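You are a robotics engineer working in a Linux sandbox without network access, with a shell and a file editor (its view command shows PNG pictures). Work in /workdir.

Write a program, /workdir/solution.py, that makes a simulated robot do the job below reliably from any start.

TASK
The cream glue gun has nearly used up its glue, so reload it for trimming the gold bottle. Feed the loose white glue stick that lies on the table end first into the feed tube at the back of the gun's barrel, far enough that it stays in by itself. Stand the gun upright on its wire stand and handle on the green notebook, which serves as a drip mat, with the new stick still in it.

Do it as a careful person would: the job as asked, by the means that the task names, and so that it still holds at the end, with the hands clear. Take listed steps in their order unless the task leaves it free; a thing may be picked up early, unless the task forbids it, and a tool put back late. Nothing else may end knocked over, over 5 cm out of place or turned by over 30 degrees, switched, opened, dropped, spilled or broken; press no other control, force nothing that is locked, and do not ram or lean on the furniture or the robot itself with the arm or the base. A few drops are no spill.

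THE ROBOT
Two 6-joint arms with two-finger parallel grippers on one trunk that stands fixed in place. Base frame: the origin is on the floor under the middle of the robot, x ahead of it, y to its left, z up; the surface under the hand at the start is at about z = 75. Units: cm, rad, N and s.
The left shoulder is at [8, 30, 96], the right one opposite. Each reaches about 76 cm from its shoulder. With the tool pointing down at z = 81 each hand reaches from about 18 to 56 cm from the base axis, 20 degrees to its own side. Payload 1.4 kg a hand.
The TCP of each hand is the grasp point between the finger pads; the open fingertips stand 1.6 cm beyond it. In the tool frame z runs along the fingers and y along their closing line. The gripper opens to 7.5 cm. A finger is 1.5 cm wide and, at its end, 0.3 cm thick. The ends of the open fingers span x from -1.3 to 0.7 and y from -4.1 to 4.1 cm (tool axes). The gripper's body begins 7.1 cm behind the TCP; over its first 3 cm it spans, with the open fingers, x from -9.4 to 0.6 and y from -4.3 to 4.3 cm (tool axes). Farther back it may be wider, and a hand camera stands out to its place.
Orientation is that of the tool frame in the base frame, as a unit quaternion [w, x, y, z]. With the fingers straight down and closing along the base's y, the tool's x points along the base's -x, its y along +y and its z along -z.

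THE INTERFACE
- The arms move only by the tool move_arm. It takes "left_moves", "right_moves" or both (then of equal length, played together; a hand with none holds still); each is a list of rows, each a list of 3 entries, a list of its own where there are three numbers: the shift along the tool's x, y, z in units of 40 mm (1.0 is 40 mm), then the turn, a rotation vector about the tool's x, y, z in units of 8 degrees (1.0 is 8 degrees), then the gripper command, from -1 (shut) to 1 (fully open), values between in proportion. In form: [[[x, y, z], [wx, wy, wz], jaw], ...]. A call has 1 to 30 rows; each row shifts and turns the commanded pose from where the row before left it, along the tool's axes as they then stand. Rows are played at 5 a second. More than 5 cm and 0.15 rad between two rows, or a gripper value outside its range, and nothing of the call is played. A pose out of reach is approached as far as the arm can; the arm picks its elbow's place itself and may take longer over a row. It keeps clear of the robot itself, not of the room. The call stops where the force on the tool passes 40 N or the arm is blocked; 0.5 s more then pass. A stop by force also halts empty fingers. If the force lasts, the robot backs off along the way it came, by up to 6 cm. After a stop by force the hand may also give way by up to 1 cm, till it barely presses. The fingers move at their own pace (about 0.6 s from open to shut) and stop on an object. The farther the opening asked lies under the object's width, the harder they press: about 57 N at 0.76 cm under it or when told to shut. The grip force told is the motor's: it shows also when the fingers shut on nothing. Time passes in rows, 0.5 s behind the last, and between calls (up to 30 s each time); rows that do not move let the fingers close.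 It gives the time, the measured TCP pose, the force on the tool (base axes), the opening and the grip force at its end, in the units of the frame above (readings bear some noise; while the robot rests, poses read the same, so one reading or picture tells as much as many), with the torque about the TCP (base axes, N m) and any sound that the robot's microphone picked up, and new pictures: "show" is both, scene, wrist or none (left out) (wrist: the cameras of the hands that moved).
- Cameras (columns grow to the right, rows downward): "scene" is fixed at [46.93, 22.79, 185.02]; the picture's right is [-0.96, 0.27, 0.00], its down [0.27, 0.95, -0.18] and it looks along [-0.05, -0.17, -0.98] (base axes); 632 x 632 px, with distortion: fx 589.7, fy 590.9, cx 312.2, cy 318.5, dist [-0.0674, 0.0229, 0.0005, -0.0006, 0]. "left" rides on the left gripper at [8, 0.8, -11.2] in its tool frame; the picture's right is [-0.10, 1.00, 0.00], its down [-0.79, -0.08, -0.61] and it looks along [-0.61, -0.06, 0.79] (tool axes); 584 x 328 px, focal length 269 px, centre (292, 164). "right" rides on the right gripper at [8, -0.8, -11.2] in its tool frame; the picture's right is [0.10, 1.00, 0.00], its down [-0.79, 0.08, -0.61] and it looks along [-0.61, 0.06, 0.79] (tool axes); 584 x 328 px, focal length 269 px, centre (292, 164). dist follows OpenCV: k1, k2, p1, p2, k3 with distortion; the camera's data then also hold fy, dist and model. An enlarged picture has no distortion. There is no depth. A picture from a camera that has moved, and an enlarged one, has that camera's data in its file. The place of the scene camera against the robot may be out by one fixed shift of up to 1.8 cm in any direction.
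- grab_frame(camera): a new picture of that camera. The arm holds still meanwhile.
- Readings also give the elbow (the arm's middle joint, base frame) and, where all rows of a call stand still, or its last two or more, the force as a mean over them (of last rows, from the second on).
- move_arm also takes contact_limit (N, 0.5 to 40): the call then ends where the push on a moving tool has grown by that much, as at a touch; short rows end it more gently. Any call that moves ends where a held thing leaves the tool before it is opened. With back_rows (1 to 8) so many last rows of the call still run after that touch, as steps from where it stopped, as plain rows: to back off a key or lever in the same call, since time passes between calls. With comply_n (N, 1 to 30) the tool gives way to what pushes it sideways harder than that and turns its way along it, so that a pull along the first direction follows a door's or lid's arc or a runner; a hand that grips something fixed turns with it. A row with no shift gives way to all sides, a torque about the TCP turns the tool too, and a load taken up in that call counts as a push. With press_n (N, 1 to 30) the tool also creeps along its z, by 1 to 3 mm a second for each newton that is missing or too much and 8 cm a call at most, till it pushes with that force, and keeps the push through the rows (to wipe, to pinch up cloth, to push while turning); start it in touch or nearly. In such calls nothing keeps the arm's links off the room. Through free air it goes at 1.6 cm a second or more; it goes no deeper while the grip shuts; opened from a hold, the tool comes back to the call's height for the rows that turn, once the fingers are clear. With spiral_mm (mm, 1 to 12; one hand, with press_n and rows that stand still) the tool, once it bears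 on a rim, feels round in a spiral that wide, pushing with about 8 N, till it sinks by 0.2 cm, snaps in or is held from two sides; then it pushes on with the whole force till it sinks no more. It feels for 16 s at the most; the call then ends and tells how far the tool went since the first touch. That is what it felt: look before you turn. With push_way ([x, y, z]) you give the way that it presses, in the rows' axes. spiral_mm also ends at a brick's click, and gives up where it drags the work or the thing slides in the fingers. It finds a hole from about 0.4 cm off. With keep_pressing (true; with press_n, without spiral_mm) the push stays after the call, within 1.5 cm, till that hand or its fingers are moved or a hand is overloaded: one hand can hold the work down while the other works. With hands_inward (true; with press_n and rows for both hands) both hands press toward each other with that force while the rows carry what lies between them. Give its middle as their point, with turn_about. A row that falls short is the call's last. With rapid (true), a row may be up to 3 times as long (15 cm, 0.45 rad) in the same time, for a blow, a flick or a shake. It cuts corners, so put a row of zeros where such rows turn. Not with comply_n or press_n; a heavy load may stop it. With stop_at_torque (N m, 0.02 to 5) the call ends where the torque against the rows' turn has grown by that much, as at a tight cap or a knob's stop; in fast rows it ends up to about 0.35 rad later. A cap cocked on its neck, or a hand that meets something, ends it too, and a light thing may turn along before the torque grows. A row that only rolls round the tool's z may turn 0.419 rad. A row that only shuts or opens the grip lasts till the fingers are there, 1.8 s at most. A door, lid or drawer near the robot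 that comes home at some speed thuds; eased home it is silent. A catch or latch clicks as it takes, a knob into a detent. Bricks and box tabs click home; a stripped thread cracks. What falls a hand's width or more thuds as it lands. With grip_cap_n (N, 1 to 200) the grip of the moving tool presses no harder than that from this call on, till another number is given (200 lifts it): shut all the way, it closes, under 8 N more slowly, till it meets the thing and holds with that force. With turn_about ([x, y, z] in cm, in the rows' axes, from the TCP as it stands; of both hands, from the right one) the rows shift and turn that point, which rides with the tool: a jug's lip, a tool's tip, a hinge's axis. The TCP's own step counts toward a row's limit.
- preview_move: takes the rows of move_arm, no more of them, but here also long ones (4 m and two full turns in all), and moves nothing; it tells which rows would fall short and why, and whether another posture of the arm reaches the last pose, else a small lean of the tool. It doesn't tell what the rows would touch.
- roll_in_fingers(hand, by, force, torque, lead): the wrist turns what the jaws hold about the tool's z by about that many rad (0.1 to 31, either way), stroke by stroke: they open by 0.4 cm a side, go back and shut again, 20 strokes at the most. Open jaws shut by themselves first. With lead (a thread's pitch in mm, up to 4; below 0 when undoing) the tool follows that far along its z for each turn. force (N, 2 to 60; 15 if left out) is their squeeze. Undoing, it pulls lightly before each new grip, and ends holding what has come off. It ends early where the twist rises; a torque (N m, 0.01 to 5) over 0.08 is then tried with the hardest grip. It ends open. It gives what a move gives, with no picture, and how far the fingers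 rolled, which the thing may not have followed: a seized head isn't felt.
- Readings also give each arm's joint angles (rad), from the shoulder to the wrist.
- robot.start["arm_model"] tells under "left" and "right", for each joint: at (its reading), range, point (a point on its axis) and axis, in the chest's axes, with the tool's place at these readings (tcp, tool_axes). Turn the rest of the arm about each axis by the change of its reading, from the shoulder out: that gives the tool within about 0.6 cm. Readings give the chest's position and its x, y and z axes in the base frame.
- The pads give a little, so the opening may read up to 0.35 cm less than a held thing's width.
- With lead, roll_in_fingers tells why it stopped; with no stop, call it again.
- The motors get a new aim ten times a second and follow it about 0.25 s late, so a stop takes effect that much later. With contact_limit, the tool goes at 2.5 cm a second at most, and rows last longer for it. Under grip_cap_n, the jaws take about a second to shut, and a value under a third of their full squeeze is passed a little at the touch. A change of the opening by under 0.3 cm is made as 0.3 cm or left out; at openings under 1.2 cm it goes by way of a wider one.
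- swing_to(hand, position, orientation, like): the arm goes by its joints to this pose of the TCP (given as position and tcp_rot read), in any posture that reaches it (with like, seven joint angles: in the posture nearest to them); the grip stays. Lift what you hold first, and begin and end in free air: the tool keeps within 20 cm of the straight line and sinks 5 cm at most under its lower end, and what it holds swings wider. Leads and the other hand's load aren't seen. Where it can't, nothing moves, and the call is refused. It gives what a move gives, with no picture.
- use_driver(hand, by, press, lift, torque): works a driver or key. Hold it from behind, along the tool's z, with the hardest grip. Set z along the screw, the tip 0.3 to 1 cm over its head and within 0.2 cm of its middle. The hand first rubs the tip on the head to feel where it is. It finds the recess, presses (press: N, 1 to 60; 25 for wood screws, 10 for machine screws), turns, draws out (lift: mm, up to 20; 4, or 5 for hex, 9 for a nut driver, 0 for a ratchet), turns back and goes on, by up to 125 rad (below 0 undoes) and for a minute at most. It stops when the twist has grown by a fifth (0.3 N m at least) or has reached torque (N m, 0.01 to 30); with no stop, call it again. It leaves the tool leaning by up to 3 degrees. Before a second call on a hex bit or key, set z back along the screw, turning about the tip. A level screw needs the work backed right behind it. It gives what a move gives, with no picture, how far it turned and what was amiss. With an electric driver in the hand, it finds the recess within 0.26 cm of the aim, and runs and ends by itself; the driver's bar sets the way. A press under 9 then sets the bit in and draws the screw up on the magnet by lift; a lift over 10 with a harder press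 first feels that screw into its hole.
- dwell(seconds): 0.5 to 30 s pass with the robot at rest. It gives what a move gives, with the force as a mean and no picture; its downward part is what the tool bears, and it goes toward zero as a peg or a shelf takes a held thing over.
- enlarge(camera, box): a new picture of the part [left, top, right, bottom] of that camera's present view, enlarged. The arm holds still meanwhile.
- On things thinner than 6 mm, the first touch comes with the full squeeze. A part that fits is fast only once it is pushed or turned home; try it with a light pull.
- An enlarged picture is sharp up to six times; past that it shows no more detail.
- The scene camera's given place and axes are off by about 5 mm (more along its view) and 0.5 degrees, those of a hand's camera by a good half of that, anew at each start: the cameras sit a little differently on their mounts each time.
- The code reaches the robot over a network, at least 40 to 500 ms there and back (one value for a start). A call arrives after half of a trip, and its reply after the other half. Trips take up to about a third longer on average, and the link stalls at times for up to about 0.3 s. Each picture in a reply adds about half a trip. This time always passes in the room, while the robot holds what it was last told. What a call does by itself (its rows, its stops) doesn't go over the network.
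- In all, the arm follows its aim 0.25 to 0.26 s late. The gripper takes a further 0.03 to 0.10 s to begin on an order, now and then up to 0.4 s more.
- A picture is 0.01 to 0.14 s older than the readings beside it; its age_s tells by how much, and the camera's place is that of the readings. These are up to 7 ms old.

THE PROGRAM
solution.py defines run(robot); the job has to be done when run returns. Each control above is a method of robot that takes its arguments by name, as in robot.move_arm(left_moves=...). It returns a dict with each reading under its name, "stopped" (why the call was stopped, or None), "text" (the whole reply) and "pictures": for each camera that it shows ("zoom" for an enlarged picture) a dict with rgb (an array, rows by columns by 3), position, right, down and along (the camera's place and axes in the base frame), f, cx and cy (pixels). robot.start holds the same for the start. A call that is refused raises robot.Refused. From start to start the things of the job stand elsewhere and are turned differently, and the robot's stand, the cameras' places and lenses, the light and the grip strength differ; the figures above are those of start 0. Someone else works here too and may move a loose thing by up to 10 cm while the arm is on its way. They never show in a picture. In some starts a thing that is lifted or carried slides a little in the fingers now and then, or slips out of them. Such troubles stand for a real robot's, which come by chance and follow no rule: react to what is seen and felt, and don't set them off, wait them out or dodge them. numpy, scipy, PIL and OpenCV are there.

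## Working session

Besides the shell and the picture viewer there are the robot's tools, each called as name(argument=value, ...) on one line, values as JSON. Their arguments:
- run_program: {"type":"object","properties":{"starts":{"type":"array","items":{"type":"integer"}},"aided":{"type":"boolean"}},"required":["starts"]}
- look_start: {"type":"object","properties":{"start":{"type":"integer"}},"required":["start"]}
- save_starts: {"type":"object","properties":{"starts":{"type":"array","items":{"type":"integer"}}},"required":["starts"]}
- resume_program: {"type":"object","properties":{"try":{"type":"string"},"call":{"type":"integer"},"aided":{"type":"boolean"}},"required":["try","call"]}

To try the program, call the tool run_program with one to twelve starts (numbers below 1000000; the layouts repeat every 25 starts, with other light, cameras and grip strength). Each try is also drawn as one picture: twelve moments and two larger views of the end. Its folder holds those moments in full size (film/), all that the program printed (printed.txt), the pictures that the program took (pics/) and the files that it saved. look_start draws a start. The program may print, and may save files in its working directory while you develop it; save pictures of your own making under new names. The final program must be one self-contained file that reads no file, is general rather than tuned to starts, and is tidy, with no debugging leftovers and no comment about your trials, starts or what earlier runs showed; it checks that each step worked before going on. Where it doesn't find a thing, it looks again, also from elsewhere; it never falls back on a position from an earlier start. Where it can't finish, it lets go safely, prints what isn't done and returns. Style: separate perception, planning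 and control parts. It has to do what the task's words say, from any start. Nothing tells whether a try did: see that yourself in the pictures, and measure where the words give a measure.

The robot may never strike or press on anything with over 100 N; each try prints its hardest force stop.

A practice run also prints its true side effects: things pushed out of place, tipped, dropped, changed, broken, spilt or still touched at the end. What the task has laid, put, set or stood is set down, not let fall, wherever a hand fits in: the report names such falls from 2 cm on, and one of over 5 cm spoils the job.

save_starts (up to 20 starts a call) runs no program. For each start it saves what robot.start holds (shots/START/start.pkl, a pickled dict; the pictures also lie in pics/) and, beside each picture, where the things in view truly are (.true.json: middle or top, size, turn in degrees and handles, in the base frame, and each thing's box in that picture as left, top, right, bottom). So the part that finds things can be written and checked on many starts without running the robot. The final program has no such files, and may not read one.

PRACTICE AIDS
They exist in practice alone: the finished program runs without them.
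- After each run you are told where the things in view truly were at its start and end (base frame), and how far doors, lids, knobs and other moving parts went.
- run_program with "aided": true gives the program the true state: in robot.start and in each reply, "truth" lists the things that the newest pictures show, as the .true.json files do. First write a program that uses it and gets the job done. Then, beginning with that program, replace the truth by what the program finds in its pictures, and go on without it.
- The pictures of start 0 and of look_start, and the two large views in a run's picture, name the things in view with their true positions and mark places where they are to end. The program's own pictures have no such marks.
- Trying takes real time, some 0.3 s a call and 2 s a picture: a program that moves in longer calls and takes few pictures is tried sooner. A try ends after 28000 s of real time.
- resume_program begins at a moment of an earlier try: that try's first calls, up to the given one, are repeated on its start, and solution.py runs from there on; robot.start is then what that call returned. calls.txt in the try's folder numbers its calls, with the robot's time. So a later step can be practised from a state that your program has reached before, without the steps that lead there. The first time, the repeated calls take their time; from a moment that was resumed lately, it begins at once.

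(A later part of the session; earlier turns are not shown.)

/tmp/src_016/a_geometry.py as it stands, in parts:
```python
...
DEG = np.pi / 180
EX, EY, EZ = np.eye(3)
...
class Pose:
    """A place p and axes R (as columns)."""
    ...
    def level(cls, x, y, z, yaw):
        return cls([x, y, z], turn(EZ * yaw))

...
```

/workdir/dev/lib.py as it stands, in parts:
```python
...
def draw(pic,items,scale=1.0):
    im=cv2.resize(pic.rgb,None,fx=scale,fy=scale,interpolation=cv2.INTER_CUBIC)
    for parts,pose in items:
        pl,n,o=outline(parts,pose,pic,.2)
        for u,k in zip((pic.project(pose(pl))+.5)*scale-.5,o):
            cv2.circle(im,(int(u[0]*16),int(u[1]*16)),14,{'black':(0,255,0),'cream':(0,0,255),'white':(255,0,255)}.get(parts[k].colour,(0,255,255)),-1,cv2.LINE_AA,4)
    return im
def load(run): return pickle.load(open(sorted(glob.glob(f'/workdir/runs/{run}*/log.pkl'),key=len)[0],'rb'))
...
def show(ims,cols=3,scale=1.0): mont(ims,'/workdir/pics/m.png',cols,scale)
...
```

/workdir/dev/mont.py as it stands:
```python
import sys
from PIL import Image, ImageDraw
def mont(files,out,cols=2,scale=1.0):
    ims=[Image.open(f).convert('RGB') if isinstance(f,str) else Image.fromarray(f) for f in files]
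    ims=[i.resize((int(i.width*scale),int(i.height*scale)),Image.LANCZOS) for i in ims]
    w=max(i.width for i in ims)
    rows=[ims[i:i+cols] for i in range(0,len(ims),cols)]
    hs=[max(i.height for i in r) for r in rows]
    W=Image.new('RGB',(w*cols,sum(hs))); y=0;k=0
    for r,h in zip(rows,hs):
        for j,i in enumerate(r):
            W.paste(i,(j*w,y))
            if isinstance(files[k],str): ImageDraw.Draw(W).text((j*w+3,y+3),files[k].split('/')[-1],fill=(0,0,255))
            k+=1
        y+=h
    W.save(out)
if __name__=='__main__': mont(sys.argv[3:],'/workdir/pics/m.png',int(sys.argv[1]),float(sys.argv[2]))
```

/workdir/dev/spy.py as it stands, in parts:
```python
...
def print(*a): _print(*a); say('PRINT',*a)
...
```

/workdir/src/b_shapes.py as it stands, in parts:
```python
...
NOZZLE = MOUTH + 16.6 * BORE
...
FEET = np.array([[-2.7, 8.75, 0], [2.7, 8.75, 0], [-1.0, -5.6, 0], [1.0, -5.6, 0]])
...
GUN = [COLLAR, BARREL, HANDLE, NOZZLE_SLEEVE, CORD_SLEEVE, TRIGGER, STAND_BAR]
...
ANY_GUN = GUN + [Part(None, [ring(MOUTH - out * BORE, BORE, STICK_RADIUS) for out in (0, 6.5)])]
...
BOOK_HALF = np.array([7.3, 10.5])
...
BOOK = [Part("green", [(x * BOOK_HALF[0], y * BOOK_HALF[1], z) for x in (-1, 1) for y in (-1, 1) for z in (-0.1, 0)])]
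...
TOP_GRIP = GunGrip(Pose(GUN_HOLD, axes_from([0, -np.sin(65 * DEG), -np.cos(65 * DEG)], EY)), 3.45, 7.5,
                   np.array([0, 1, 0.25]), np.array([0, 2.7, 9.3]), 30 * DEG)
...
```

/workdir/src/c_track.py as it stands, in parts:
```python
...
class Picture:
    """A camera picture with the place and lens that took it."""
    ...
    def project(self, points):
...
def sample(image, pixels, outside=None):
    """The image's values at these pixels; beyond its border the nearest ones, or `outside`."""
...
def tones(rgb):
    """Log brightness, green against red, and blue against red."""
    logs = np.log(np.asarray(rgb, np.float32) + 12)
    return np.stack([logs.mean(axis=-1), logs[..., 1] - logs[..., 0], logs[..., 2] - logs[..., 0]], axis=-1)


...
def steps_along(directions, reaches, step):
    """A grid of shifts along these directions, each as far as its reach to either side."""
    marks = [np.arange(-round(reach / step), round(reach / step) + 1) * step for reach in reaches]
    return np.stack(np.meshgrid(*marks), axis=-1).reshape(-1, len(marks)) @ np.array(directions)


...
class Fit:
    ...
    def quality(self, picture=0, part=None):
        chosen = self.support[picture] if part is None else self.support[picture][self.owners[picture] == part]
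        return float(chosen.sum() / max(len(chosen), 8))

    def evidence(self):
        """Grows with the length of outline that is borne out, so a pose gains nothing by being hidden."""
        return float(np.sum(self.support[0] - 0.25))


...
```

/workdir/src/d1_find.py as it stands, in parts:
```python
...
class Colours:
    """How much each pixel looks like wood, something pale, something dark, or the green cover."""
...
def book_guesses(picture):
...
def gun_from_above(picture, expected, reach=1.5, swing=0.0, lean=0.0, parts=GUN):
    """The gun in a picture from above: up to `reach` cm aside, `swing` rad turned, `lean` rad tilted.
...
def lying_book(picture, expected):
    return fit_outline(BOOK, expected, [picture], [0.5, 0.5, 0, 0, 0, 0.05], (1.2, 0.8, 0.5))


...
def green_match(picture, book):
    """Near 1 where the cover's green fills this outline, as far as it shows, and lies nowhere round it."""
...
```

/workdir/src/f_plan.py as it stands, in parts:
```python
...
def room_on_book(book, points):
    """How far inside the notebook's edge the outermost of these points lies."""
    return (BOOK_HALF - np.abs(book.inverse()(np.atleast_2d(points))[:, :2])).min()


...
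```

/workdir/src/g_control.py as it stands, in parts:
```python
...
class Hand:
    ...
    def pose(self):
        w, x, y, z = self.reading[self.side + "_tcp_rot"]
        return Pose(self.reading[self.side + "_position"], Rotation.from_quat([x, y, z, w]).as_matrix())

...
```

View /workdir/runs/029_start24/film.png

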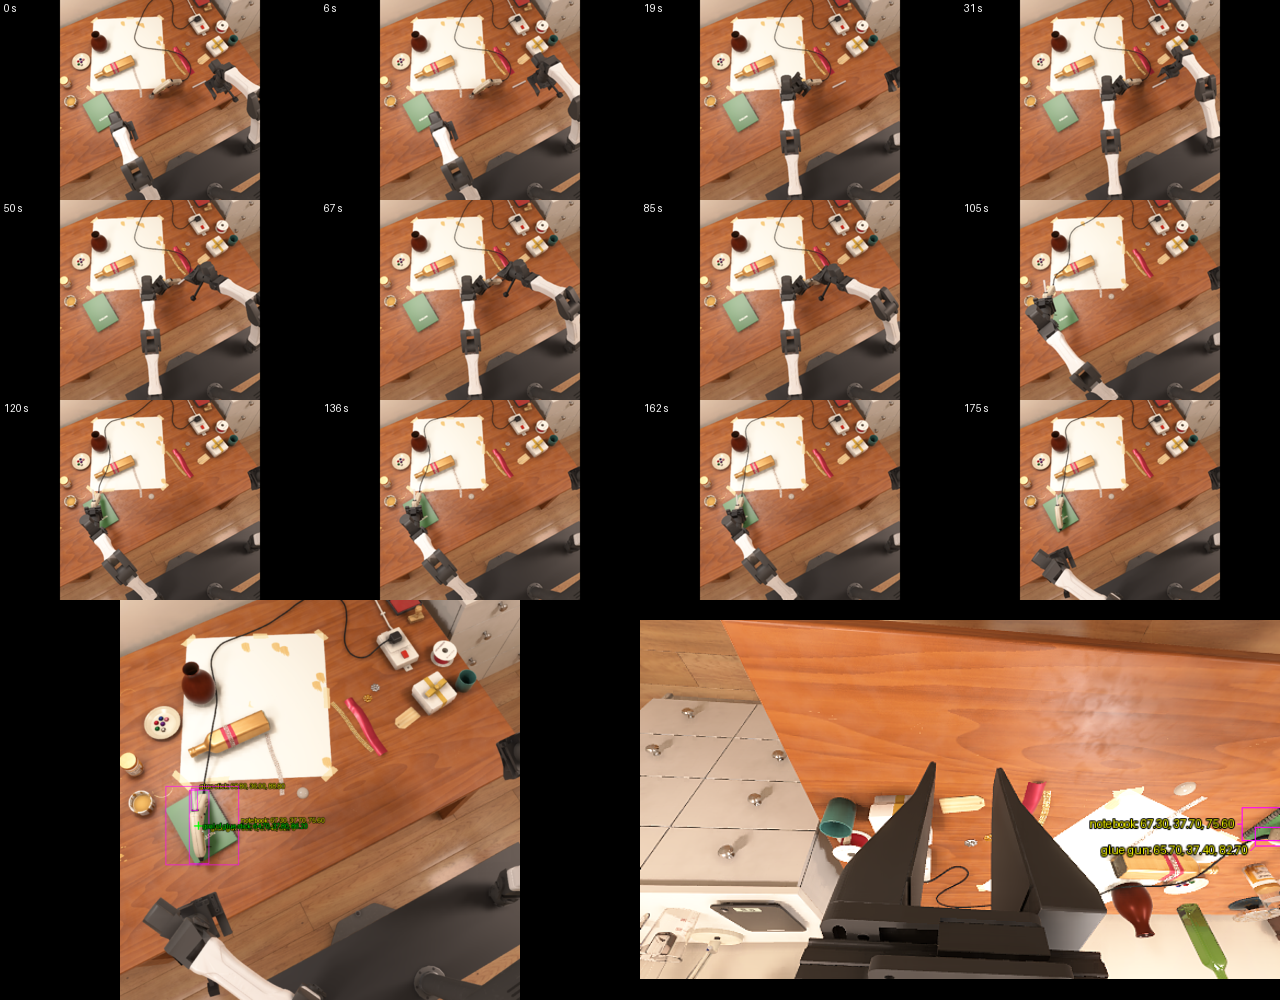

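View /workdir/runs/029_start22/film.png

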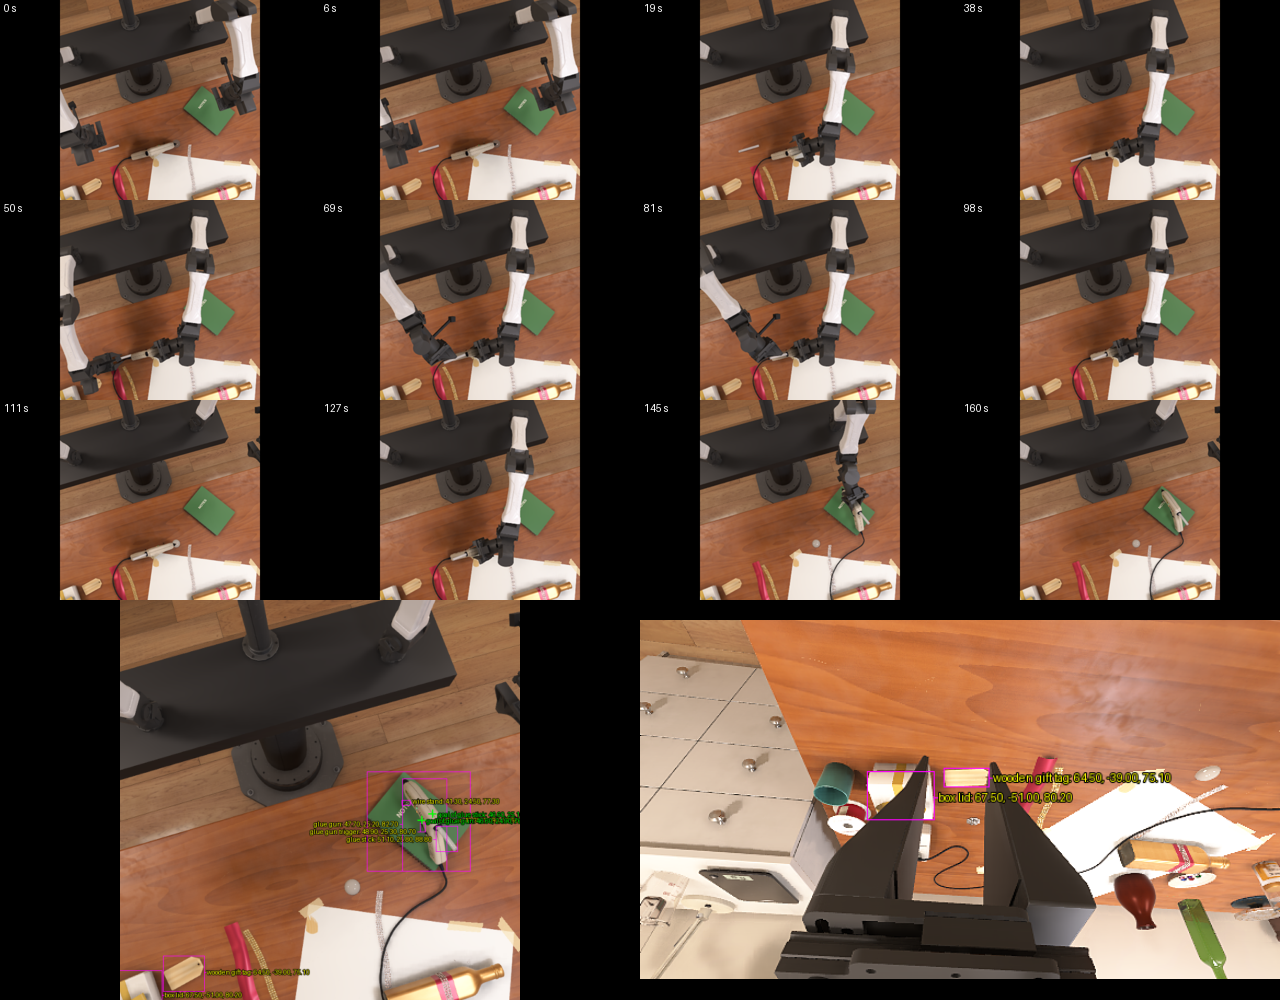

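```bash
cd /workdir; ls runs/029_start24/pics | grep png | tail -32 | tr '\n' ' '; echo; ls runs/029_start22/pics | grep png | tr '\n' ' '; echo; ls runs/029_start16/pics | grep png | tr '\n' ' '; cat dev/lib.py
```

```text
073_zoom.png 080_zoom.png 081_zoom.png 084_zoom.png 085_zoom.png 089_zoom.png 090_zoom.png 098_zoom.png 099_zoom.png 101_scene.png 102_zoom.png 108_zoom.png 111_zoom.png 112_zoom.png 113_scene.png 114_zoom.png 116_scene.png 117_zoom.png 119_scene.png 120_zoom.png 122_right.png 123_zoom.png 129_zoom.png 133_zoom.png 138_zoom.png 143_zoom.png 151_scene.png 152_zoom.png 153_zoom.png 154_scene.png 155_zoom.png 156_zoom.png 
000_left.png 000_right.png 000_scene.png 001_scene.png 002_left.png 003_right.png 004_scene.png 005_zoom.png 009_scene.png 010_zoom.png 016_zoom.png 019_zoom.png 023_zoom.png 026_zoom.png 028_scene.png 029_zoom.png 034_zoom.png 039_scene.png 040_zoom.png 045_zoom.png 048_zoom.png 052_zoom.png 059_zoom.png 060_zoom.png 064_zoom.png 065_zoom.png 067_zoom.png 068_zoom.png 071_zoom.png 072_zoom.png 076_zoom.png 077_zoom.png 084_zoom.png 085_zoom.png 087_zoom.png 088_zoom.png 090_zoom.png 091_zoom.png 094_zoom.png 095_zoom.png 111_scene.png 112_zoom.png 113_zoom.png 114_scene.png 115_zoom.png 120_zoom.png 123_zoom.png 126_zoom.png 130_zoom.png 131_scene.png 132_zoom.png 138_zoom.png 140_zoom.png 141_zoom.png 151_zoom.png 152_zoom.png 160_zoom.png 161_zoom.png 162_scene.png 163_zoom.png 
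000_left.png 000_right.png 000_scene.png 001_scene.png 002_left.png 003_right.png 004_scene.png 005_zoom.png 009_scene.png 010_zoom.png 018_zoom.png 022_zoom.png 025_zoom.png 029_zoom.png 031_zoom.png 033_scene.png 034_zoom.png 039_zoom.png 042_zoom.png 046_zoom.png 054_zoom.png 055_zoom.png 059_zoom.png 060_zoom.png 062_zoom.png 063_zoom.png 066_zoom.png 067_zoom.png 069_zoom.png 070_zoom.png 073_zoom.png 074_zoom.png 076_zoom.png 077_zoom.png 080_zoom.png 081_zoom.png 101_scene.png 102_zoom.png 104_scene.png 105_zoom.png 110_zoom.png 113_zoom.png 120_zoom.png 123_zoom.png 125_zoom.png 128_scene.png 129_zoom.png 133_zoom.png 137_zoom.png 140_zoom.png 148_zoom.png 149_zoom.png 153_zoom.png 154_zoom.png 156_zoom.png 157_zoom.png 163_zoom.png 164_zoom.png 172_zoom.png 173_zoom.png 175_zoom.png 176_zoom.png 178_zoom.png 179_zoom.png 183_zoom.png 184_zoom.png 186_zoom.png 187_zoom.png 194_zoom.png 195_zoom.png 197_scene.png 198_zoom.png 204_zoom.png 206_zoom.png 207_zoom.png 215_zoom.png 216_zoom.png 224_zoom.png 225_zoom.png 226_scene.png 227_zoom.png import glob,pickle,sys,json,time
sys.path.insert(0,'/workdir/dev')
exec(compile(''.join(open(f).read() for f in sorted(glob.glob('/workdir/src/*.py'))),'/workdir/solution_all.py','exec'))
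from mont import mont
np.set_printoptions(precision=2,suppress=True,linewidth=200)
def draw(pic,items,scale=1.0):
    im=cv2.resize(pic.rgb,None,fx=scale,fy=scale,interpolation=cv2.INTER_CUBIC)
    for parts,pose in items:
        pl,n,o=outline(parts,pose,pic,.2)
        for u,k in zip((pic.project(pose(pl))+.5)*scale-.5,o):
            cv2.circle(im,(int(u[0]*16),int(u[1]*16)),14,{'black':(0,255,0),'cream':(0,0,255),'white':(255,0,255)}.get(parts[k].colour,(0,255,255)),-1,cv2.LINE_AA,4)
    return im
def load(run): return pickle.load(open(sorted(glob.glob(f'/workdir/runs/{run}*/log.pkl'),key=len)[0],'rb'))
def tr(rep,name):
    for t in rep.get('truth') or []:
        if t['name']==name: return t
def say(*a): print(*a)
def pose_at(L,i,side):
    r=[x for n,x in L[:i+1] if side+'_position' in x][-1]; w,x,y,z=r[side+'_tcp_rot']
    return Pose(r[side+'_position'],Rotation.from_quat([x,y,z,w]).as_matrix())
def pic_at(L,i): return Picture(list(L[i][1]['pictures'].values())[0])
def models(st):
    chest=Pose(st["chest position"],np.array(st["chest axes"]).T); return [ArmModel(st['arm_model'][s],chest) for s in('left','right')]
def show(ims,cols=3,scale=1.0): mont(ims,'/workdir/pics/m.png',cols,scale)
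def tdepth(): return None
def gt(): return None
def true_gun(r):
    g,tb,ws=(tr(r,k) for k in('glue gun','glue gun feed tube','wire stand'))
    if not(g and tb and ws): return None
    W=np.array([g['centre'],g['handles'][0],tb['top'],ws['pivot'],ws['handles'][0]])
    M=np.array([[0,-7.3,81.4],[0,-13.4,79.2],[0,-6.2,84.9],[0,-.6,78.7],[0,-.9,75.2]])-[0,-9.63,75]
    R=Rotation.align_vectors(W-W.mean(0),M-M.mean(0))[0].as_matrix()
    return Pose(W.mean(0)-R@M.mean(0),R)
def lines(run,key):
    import re
    d=sorted(glob.glob(f'/workdir/runs/{run}*'),key=len)[0]
    return [(int(re.match(r'\[(\d+)\]',l).group(1)),l.strip()) for l in open(d+'/log.txt') if key in l]
def tg(L,i):
    while true_gun(L[i][1]) is None: i-=1
    return true_gun(L[i][1])
```

```bash
cd /workdir/dev; export OMP_NUM_THREADS=1 OPENBLAS_NUM_THREADS=1; cat >> lib.py <<'E'
def saved(run,n):
    from PIL import Image
    f=glob.glob(f'/workdir/runs/{run}/pics/{n:03d}_*.png')[0]
    d=json.load(open(f[:-4]+'.json')); d['rgb']=np.array(Image.open(f).convert('RGB'))
    return Picture(d)
E
cat ../runs/029_start24/pics/113_scene.json; echo; python3 - <<'E'
exec(open('lib.py').read())
r='029_start24'
show([cv2.resize(saved(r,n).rgb,(420,420)) for n in (102,108,111,112,114,123,129,138,152)],3)
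E
```

```text
{"position": [19.63, 22.29, 215.09], "right": [-0.4647, -0.8854, 0.0], "down": [-0.8447, 0.4433, -0.3], "along": [0.2657, -0.1394, -0.9539], "f": 720.1, "cx": 312.2, "cy": 318.5, "fy": 721.6, "dist": [-0.0674, 0.0229, 0.0005, -0.0006, 0], "model": "radial", "age_s": 0.094}
```

View /workdir/pics/m.png

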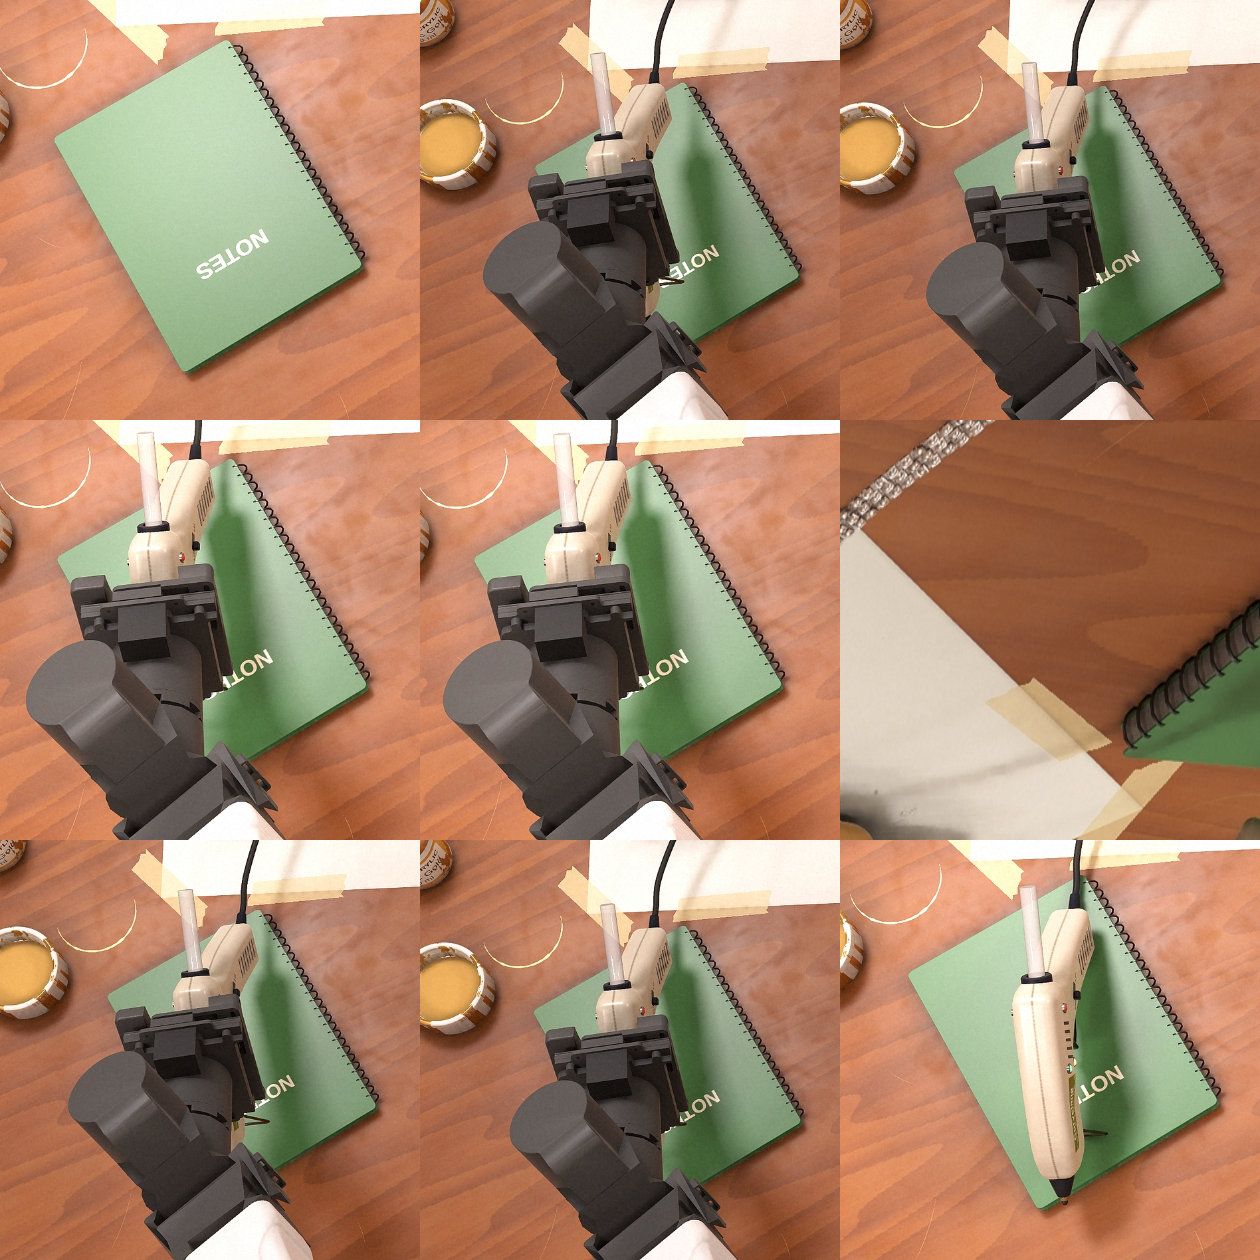

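```bash
cd /workdir/dev; export OMP_NUM_THREADS=1 OPENBLAS_NUM_THREADS=1; python3 - <<'E'
exec(open('lib.py').read())
r='029_start24'
g=book_guesses(saved(r,101))[0]; p=saved(r,102); f=lying_book(p,g); book=f.pose
print(book.p,book.yaw/DEG,f.quality(),green_match(p,book))
ims=[]
for n in (112,114,155):
    p=saved(r,n); f=lying_book(p,book); print(n,f.pose.p,f.pose.yaw/DEG,f.quality(),green_match(p,f.pose))
    c=Colours(p)
    if n!=114: ims+=[draw(p,[(BOOK,f.pose)]),(np.dstack([c.wood,c.green,0*c.green])*255).astype(np.uint8)]
g=book_guesses(saved(r,122))[0]; p=saved(r,123); f=lying_book(p,g); print(g.p,g.yaw/DEG,f.pose.p,f.quality(),green_match(p,f.pose))
# gun at the end
gun=Pose.level(64.7+3.43*np.sin(67*DEG),37.8-3.43*np.cos(67*DEG),76.3,67*DEG)
for n in (152,):
    p=saved(r,n); f=gun_from_above(p,gun,2.0,8*DEG,3.9*DEG,ANY_GUN); print(n,f.pose.p,f.pose.yaw/DEG,f.pose.tilt/DEG,f.quality(),room_on_book(book,f.pose(FEET)),room_on_book(book,f.pose(NOZZLE)))
    ims.append(draw(p,[(GUN,f.pose)]))
end=f.pose
p=saved(r,143); f=gun_from_above(p,end,3.0,0,3.9*DEG,ANY_GUN+[TOP_GRIP.hand]); print(f.pose.p,f.pose.yaw/DEG,f.pose.tilt/DEG,f.quality(),f.evidence())
ims.append(draw(p,[(ANY_GUN+[TOP_GRIP.hand],f.pose)]))
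show([cv2.resize(i,(520,520)) for i in ims],3)
E
```

```text
[68.56 38.24 76.3 ] 94.66623544336008 0.3859023614203677 0.9827274
112 [68.58 37.96 76.3 ] 94.70513340414443 0.18642941496439627 0.93105
114 [68.58 37.98 76.3 ] 94.75948777553904 0.18086292527273534 0.9359306
155 [68.56 38.24 76.3 ] 94.66464525798068 0.35366147306004964 0.94150144
[81.  53.  76.3] 28.0 [80.92 53.32 76.3 ] 0.30554735240081116 0.95724344
152 [69.5  36.56 76.32] 66.32701178311238 0.38389994757296586 0.49073049838420024 2.0145319805326904 -1.2439629319364158
[70.26 36.87 76.11] 67.09496797044777 3.3360071298037712 0.5077947100831672 34.28669644106124
```

View /workdir/pics/m.png

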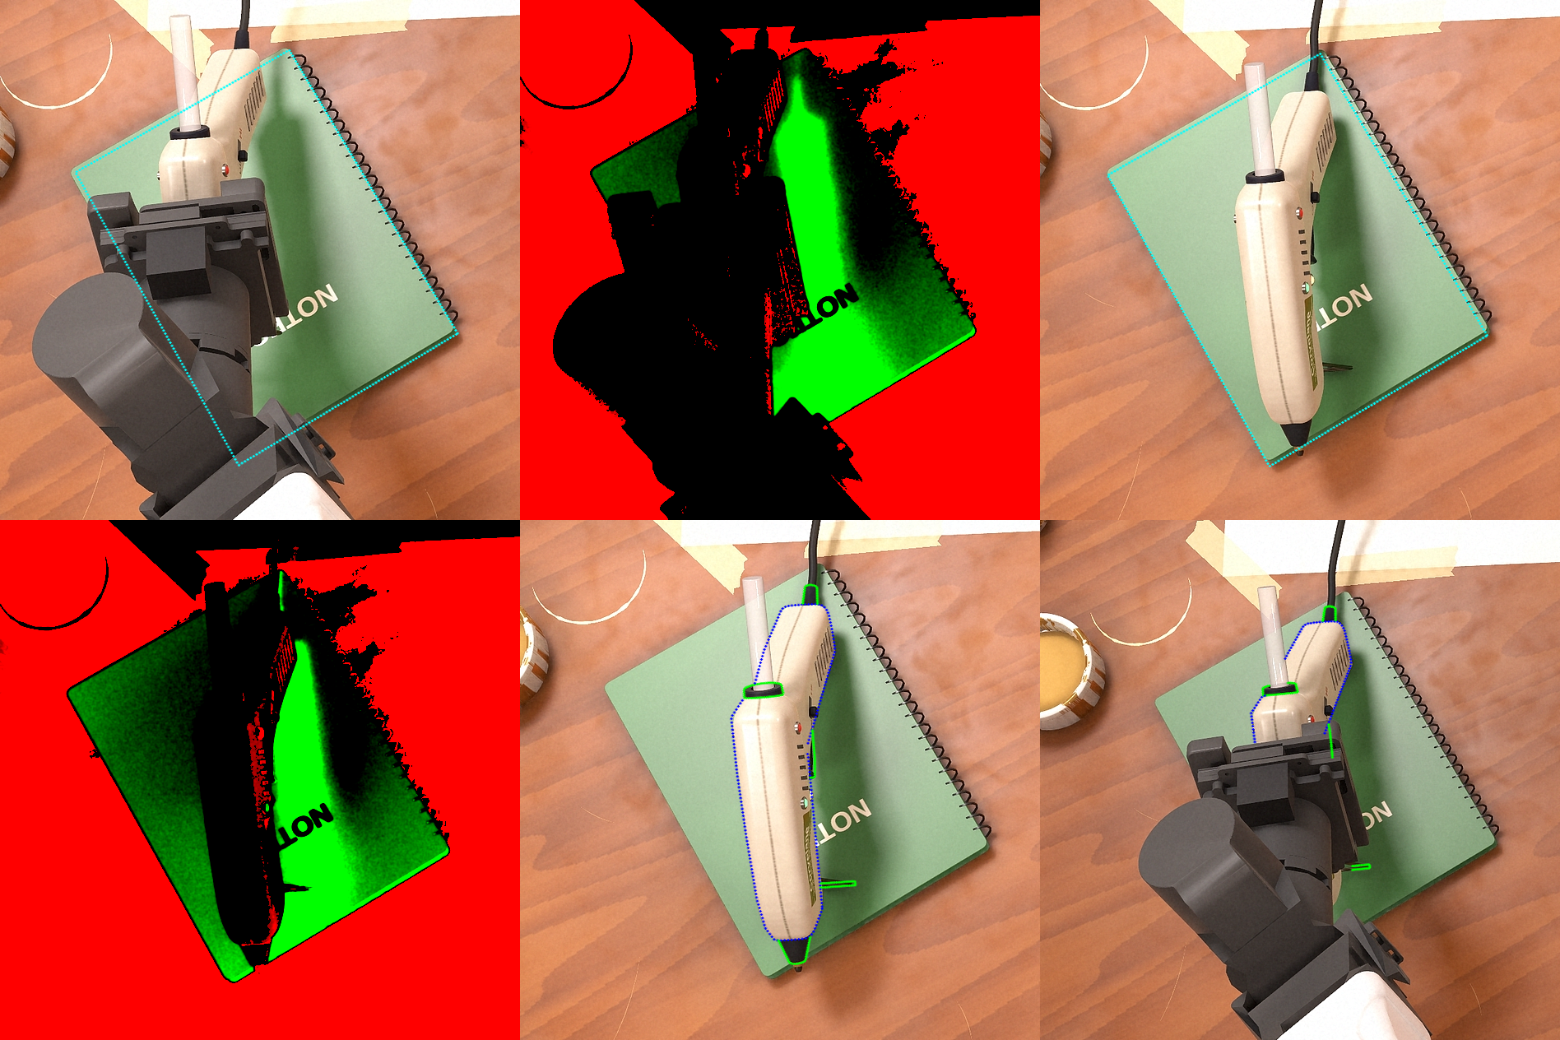

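```bash
cd /workdir; ls shots | sort -n | tr '\n' ' '; echo; ls runs | wc -l; ls dev; ls shots/30 shots/30/pics; cat shots/30/pics/*scene.true.json | head -c 1200; df -h . | tail -1
```

```text
0 1 2 3 4 5 6 7 8 9 10 11 12 75 76 77 78 79 80 81 82 83 84 85 86 87 100 101 102 103 104 105 106 107 108 109 110 111 112 125 126 127 128 129 130 131 132 133 134 135 136 137 
98
base.py
body.py
ds.py
ds2.py
e1.py
e12.py
e13.py
e2.py
e3.py
e4.py
e5.py
e6.py
e7.py
e8.py
e9.py
ev.py
faults.py
final.py
kin.py
lib.py
mk.sh
mont.py
none.py
p1.py
p2.py
p3.py
p4.py
p5.py
p6.py
p7.py
p8.py
p9.py
plan1.py
probe.py
r1.py
spy.py
sub.py
t1.py
t10.py
t11.py
t12.py
t13.py
t14.py
t15.py
t16.py
t17.py
t18.py
t19.py
t2.py
t20.py
t3.py
t30.py
t31.py
t32.py
t33.py
t34.py
t35.py
t4.py
t40.py
t41.py
t42.py
t43.py
t44.py
t45.py
t46.py
t47.py
t48.py
t49.py
t5.py
t6.py
t7.py
t8.py
t9.py
t_grid.py
t_right.py
/dev/vda        252G   12G   70G  14% /ls: cannot access 'shots/30': No such file or directory
ls: cannot access 'shots/30/pics': No such file or directory
cat: 'shots/30/pics/*scene.true.json': No such file or directory
```

save_starts(starts=[213,214,215,216,217,218,219,220,221,222,223,224,238,239,240,241,242,243,244,249])

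```text
shots/213: start.pkl, pics/000_scene.true.json, pics/000_right.true.json, pics/000_left.true.json
shots/214: start.pkl, pics/000_scene.true.json, pics/000_right.true.json, pics/000_left.true.json
shots/215: start.pkl, pics/000_scene.true.json, pics/000_right.true.json, pics/000_left.true.json
shots/216: start.pkl, pics/000_scene.true.json, pics/000_right.true.json, pics/000_left.true.json
shots/217: start.pkl, pics/000_scene.true.json, pics/000_right.true.json, pics/000_left.true.json
shots/218: start.pkl, pics/000_scene.true.json, pics/000_right.true.json, pics/000_left.true.json
shots/219: start.pkl, pics/000_scene.true.json, pics/000_right.true.json, pics/000_left.true.json
shots/220: start.pkl, pics/000_scene.true.json, pics/000_right.true.json, pics/000_left.true.json
shots/221: start.pkl, pics/000_scene.true.json, pics/000_right.true.json, pics/000_left.true.json
shots/222: start.pkl, pics/000_scene.true.json, pics/000_right.true.json, pics/000_left.true.json
shots/223: start.pkl, pics/000_scene.true.json, pics/000_right.true.json, pics/000_left.true.json
shots/224: start.pkl, pics/000_scene.true.json, pics/000_right.true.json, pics/000_left.true.json
shots/238: start.pkl, pics/000_scene.true.json, pics/000_right.true.json, pics/000_left.true.json
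shots/239: start.pkl, pics/000_scene.true.json, pics/000_right.true.json, pics/000_left.true.json
shots/240: start.pkl, pics/000_scene.true.json, pics/000_right.true.json, pics/000_left.true.json
shots/241: start.pkl, pics/000_scene.true.json, pics/000_right.true.json, pics/000_left.true.json
shots/242: start.pkl, pics/000_scene.true.json, pics/000_right.true.json, pics/000_left.true.json
shots/243: start.pkl, pics/000_scene.true.json, pics/000_right.true.json, pics/000_left.true.json
shots/244: start.pkl, pics/000_scene.true.json, pics/000_right.true.json, pics/000_left.true.json
shots/249: start.pkl, pics/000_scene.true.json, pics/000_right.true.json, pics/000_left.true.json
```

save_starts(starts=[250,251,252,253,254,255,256,257,258,259,260,261,262,263,264,265,266,267,268,269])

```text
shots/250: start.pkl, pics/000_scene.true.json, pics/000_right.true.json, pics/000_left.true.json
shots/251: start.pkl, pics/000_scene.true.json, pics/000_right.true.json, pics/000_left.true.json
shots/252: start.pkl, pics/000_scene.true.json, pics/000_right.true.json, pics/000_left.true.json
shots/253: start.pkl, pics/000_scene.true.json, pics/000_right.true.json, pics/000_left.true.json
shots/254: start.pkl, pics/000_scene.true.json, pics/000_right.true.json, pics/000_left.true.json
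shots/255: start.pkl, pics/000_scene.true.json, pics/000_right.true.json, pics/000_left.true.json
shots/256: start.pkl, pics/000_scene.true.json, pics/000_right.true.json, pics/000_left.true.json
shots/257: start.pkl, pics/000_scene.true.json, pics/000_right.true.json, pics/000_left.true.json
shots/258: start.pkl, pics/000_scene.true.json, pics/000_right.true.json, pics/000_left.true.json
shots/259: start.pkl, pics/000_scene.true.json, pics/000_right.true.json, pics/000_left.true.json
shots/260: start.pkl, pics/000_scene.true.json, pics/000_right.true.json, pics/000_left.true.json
shots/261: start.pkl, pics/000_scene.true.json, pics/000_right.true.json, pics/000_left.true.json
shots/262: start.pkl, pics/000_scene.true.json, pics/000_right.true.json, pics/000_left.true.json
shots/263: start.pkl, pics/000_scene.true.json, pics/000_right.true.json, pics/000_left.true.json
shots/264: start.pkl, pics/000_scene.true.json, pics/000_right.true.json, pics/000_left.true.json
shots/265: start.pkl, pics/000_scene.true.json, pics/000_right.true.json, pics/000_left.true.json
shots/266: start.pkl, pics/000_scene.true.json, pics/000_right.true.json, pics/000_left.true.json
shots/267: start.pkl, pics/000_scene.true.json, pics/000_right.true.json, pics/000_left.true.json
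shots/268: start.pkl, pics/000_scene.true.json, pics/000_right.true.json, pics/000_left.true.json
shots/269: start.pkl, pics/000_scene.true.json, pics/000_right.true.json, pics/000_left.true.json
```

save_starts(starts=[270,271,272,273,274,299,324,349,374,399,288,289,290,291,292,293,294,295,296,297])

```text
shots/270: start.pkl, pics/000_scene.true.json, pics/000_right.true.json, pics/000_left.true.json
shots/271: start.pkl, pics/000_scene.true.json, pics/000_right.true.json, pics/000_left.true.json
shots/272: start.pkl, pics/000_scene.true.json, pics/000_right.true.json, pics/000_left.true.json
shots/273: start.pkl, pics/000_scene.true.json, pics/000_right.true.json, pics/000_left.true.json
shots/274: start.pkl, pics/000_scene.true.json, pics/000_right.true.json, pics/000_left.true.json
shots/299: start.pkl, pics/000_scene.true.json, pics/000_right.true.json, pics/000_left.true.json
shots/324: start.pkl, pics/000_scene.true.json, pics/000_right.true.json, pics/000_left.true.json
shots/349: start.pkl, pics/000_scene.true.json, pics/000_right.true.json, pics/000_left.true.json
shots/374: start.pkl, pics/000_scene.true.json, pics/000_right.true.json, pics/000_left.true.json
shots/399: start.pkl, pics/000_scene.true.json, pics/000_right.true.json, pics/000_left.true.json
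shots/288: start.pkl, pics/000_scene.true.json, pics/000_right.true.json, pics/000_left.true.json
shots/289: start.pkl, pics/000_scene.true.json, pics/000_right.true.json, pics/000_left.true.json
shots/290: start.pkl, pics/000_scene.true.json, pics/000_right.true.json, pics/000_left.true.json
shots/291: start.pkl, pics/000_scene.true.json, pics/000_right.true.json, pics/000_left.true.json
shots/292: start.pkl, pics/000_scene.true.json, pics/000_right.true.json, pics/000_left.true.json
shots/293: start.pkl, pics/000_scene.true.json, pics/000_right.true.json, pics/000_left.true.json
shots/294: start.pkl, pics/000_scene.true.json, pics/000_right.true.json, pics/000_left.true.json
shots/295: start.pkl, pics/000_scene.true.json, pics/000_right.true.json, pics/000_left.true.json
shots/296: start.pkl, pics/000_scene.true.json, pics/000_right.true.json, pics/000_left.true.json
shots/297: start.pkl, pics/000_scene.true.json, pics/000_right.true.json, pics/000_left.true.json
```

```bash
cd /workdir/dev; export OMP_NUM_THREADS=1 OPENBLAS_NUM_THREADS=1; cp -r ../src ../bak/src_029; cat > g1.py <<'E'
exec(open('lib.py').read())
from PIL import Image
import re,os
def loadpic(f):
    d=json.load(open(f[:-4]+'.json')); d['rgb']=np.array(Image.open(f).convert('RGB')); return Picture(d)
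files={}
for f in glob.glob('../runs/*/pics/000_scene.png'):
    m=re.search(r'start(\d+)/',f)
    if m: files[int(m.group(1))]=f
for f in glob.glob('../shots/*/pics/000_scene.png'): files[int(f.split('/')[2])]=f
if __name__=='__main__':
    out={}
    for s,f in sorted(files.items()):
        p=loadpic(f); b=book_guesses(p)[0]
        tone=tones(cv2.GaussianBlur(p.rgb.astype(np.float32),(0,0),0.7))
        brown=(tone[...,1]<-0.2)&(tone[...,2]<tone[...,1]-0.12)
        wood=np.median(tone[brown],axis=0)
        gr=np.minimum(tone[...,1],tone[...,1]-tone[...,2])
        sp=sample(tone,p.project(b(steps_along([EX,EY],BOOK_HALF-1,0.5))))
        g=np.minimum(sp[:,1],sp[:,1]-sp[:,2])
        ex=sp[:,1]-0.5*sp[:,2]
        ok=ex>0.06
        dark=(tone[...,0]<np.log(110))&~brown&(np.abs(tone[...,1]-0.5*tone[...,2])<0.08)
        dk=np.median(tone[dark],axis=0)
        out[s]=(b.p,b.yaw,wood,dk,sp[ok])
    pickle.dump(out,open('g1.pkl','wb'))
    rows=sorted((np.percentile(np.minimum(v[4][:,1],v[4][:,1]-v[4][:,2]),10),s) for s,v in out.items())
    print(len(rows))
    for g,s in rows[:14]+rows[-4:]:
        _,_,wood,dk,sp=out[s]; ex=sp[:,1]-.5*sp[:,2]
        print(s,'g10 %.2f ex10 %.2f'%(g,np.percentile(ex,10)),'cover',np.median(sp,0),'wood',wood,'dark',dk,'exdark %.3f'%(dk[1]-.5*dk[2]))
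    dks=np.array([v[3] for v in out.values()]); print(np.percentile(dks[:,1],[0,5,50,95,100]),np.percentile(dks[:,2],[0,5,50,95,100]),1000*np.percentile(dks[:,1]-.5*dks[:,2],[0,5,50,95,100]))
E
python3 g1.py
```

```text
146
2 g10 0.09 ex10 0.15 cover [ 4.73  0.19 -0.12] wood [ 4.44 -0.53 -0.95] dark [ 4.14 -0.14 -0.24] exdark -0.024
253 g10 0.09 ex10 0.14 cover [ 5.07  0.13 -0.1 ] wood [ 4.65 -0.52 -0.97] dark [ 4.19 -0.12 -0.19] exdark -0.025
133 g10 0.09 ex10 0.16 cover [ 4.92  0.13 -0.14] wood [ 4.52 -0.51 -0.92] dark [ 4.06 -0.15 -0.25] exdark -0.026
264 g10 0.10 ex10 0.18 cover [ 4.94  0.14 -0.19] wood [ 4.58 -0.51 -0.95] dark [ 4.07 -0.14 -0.26] exdark -0.013
288 g10 0.10 ex10 0.21 cover [ 4.85  0.22 -0.18] wood [ 4.71 -0.49 -0.93] dark [ 4.19 -0.12 -0.21] exdark -0.017
239 g10 0.10 ex10 0.16 cover [ 5.    0.14 -0.12] wood [ 4.63 -0.49 -0.87] dark [ 4.19 -0.14 -0.23] exdark -0.030
24 g10 0.11 ex10 0.14 cover [ 5.29  0.13 -0.06] wood [ 4.83 -0.47 -0.83] dark [ 4.53 -0.11 -0.15] exdark -0.034
13 g10 0.11 ex10 0.20 cover [ 4.65  0.31 -0.13] wood [ 4.62 -0.44 -0.81] dark [ 4.09 -0.1  -0.19] exdark 0.001
137 g10 0.12 ex10 0.20 cover [ 4.78  0.26 -0.11] wood [ 4.64 -0.41 -0.8 ] dark [ 4.15 -0.12 -0.21] exdark -0.011
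273 g10 0.12 ex10 0.13 cover [ 4.94  0.22 -0.01] wood [ 4.66 -0.49 -0.86] dark [ 4.2  -0.09 -0.14] exdark -0.021
263 g10 0.12 ex10 0.20 cover [ 4.94  0.2  -0.16] wood [ 4.72 -0.48 -0.95] dark [ 4.27 -0.12 -0.24] exdark 0.004
102 g10 0.13 ex10 0.20 cover [ 4.67  0.31 -0.12] wood [ 4.6  -0.46 -0.85] dark [ 4.16 -0.09 -0.17] exdark -0.006
27 g10 0.13 ex10 0.17 cover [4.9  0.33 0.06] wood [ 4.7  -0.43 -0.8 ] dark [ 4.31 -0.03 -0.06] exdark 0.002
349 g10 0.13 ex10 0.20 cover [ 4.88  0.21 -0.15] wood [ 4.65 -0.51 -0.89] dark [ 4.08 -0.15 -0.23] exdark -0.034
51 g10 0.35 ex10 0.38 cover [ 4.78  0.37 -0.07] wood [ 4.72 -0.35 -0.75] dark [ 4.2  -0.07 -0.15] exdark 0.004
251 g10 0.36 ex10 0.37 cover [ 4.69  0.38 -0.03] wood [ 4.66 -0.36 -0.71] dark [ 4.13 -0.06 -0.1 ] exdark -0.014
291 g10 0.37 ex10 0.39 cover [ 4.65  0.39 -0.03] wood [ 4.63 -0.36 -0.72] dark [ 4.07 -0.07 -0.11] exdark -0.016
271 g10 0.37 ex10 0.38 cover [ 4.68  0.4  -0.02] wood [ 4.57 -0.4  -0.73] dark [ 3.93 -0.05 -0.1 ] exdark -0.001
[-0.19 -0.14 -0.09 -0.05 -0.01] [-0.29 -0.24 -0.16 -0.09 -0.02] [-40.19 -29.6  -12.36   4.33  12.74]
```

```bash
cd /workdir/dev; export OMP_NUM_THREADS=1 OPENBLAS_NUM_THREADS=1; python3 - <<'E'
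exec(open('lib.py').read())
def fit(im,w=390,h=300):
    s=min(w/im.shape[1],h/im.shape[0]); im=cv2.resize(im,None,fx=s,fy=s,interpolation=cv2.INTER_AREA)
    o=np.zeros((h,w,3),np.uint8); o[:im.shape[0],:im.shape[1]]=im[:h,:w]; return o
show([fit(saved('029_start16',n).rgb) for n in (54,55,62,63,69,70,80,81)]+[fit(saved('029_start22',n).rgb) for n in (76,77,87,88,90,91,94,95)],4)
E
sed -n 40,82p ../runs/029_start16/calls.txt | tr '\n' ';'; echo; sed -n 62,95p ../runs/029_start22/calls.txt | tr '\n' ';'
```

```text
40 39.0 s enlarge;41 40.6 s move_arm;42 41.6 s move_arm;43 43.2 s move_arm;44 46.0 s move_arm;45 47.0 s move_arm;46 47.9 s move_arm;47 47.9 s enlarge;48 48.1 s enlarge;49 49.9 s move_arm;50 52.3 s move_arm;51 52.4 s enlarge;52 52.5 s enlarge;53 55.4 s move_arm;54 55.5 s enlarge;55 55.6 s enlarge;56 58.5 s move_arm;57 58.6 s enlarge;58 58.7 s enlarge;59 61.6 s move_arm;60 61.7 s enlarge;61 61.8 s enlarge;62 64.7 s move_arm;63 64.8 s enlarge;64 65.0 s enlarge;65 67.9 s move_arm;66 68.0 s enlarge;67 68.1 s enlarge;68 71.0 s move_arm;69 71.1 s enlarge;70 71.2 s enlarge;71 74.2 s move_arm;72 76.0 s move_arm;73 78.6 s move_arm;74 80.6 s move_arm;75 82.2 s move_arm;76 83.6 s move_arm;77 85.8 s move_arm;78 89.4 s move_arm;79 90.8 s move_arm;80 92.2 s move_arm;81 93.8 s move_arm;82 96.2 s move_arm;
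62 69.0 s enlarge;63 71.9 s move_arm;64 74.1 s move_arm;65 74.2 s enlarge;66 74.3 s enlarge;67 75.6 s move_arm;68 77.2 s move_arm;69 79.0 s move_arm;70 80.8 s move_arm;71 82.1 s move_arm;72 82.2 s enlarge;73 82.3 s enlarge;74 83.9 s move_arm;75 84.0 s enlarge;76 84.2 s enlarge;77 85.3 s move_arm;78 85.4 s enlarge;79 85.5 s enlarge;80 86.7 s move_arm;81 86.8 s enlarge;82 86.9 s enlarge;83 88.1 s move_arm;84 89.7 s move_arm;85 91.9 s move_arm;86 93.1 s move_arm;87 96.9 s move_arm;88 98.5 s move_arm;89 100.3 s move_arm;90 102.1 s move_arm;91 104.5 s move_arm;92 105.5 s move_arm;93 110.5 s move_arm;94 110.6 s grab_frame;95 113.9 s enlarge;
```

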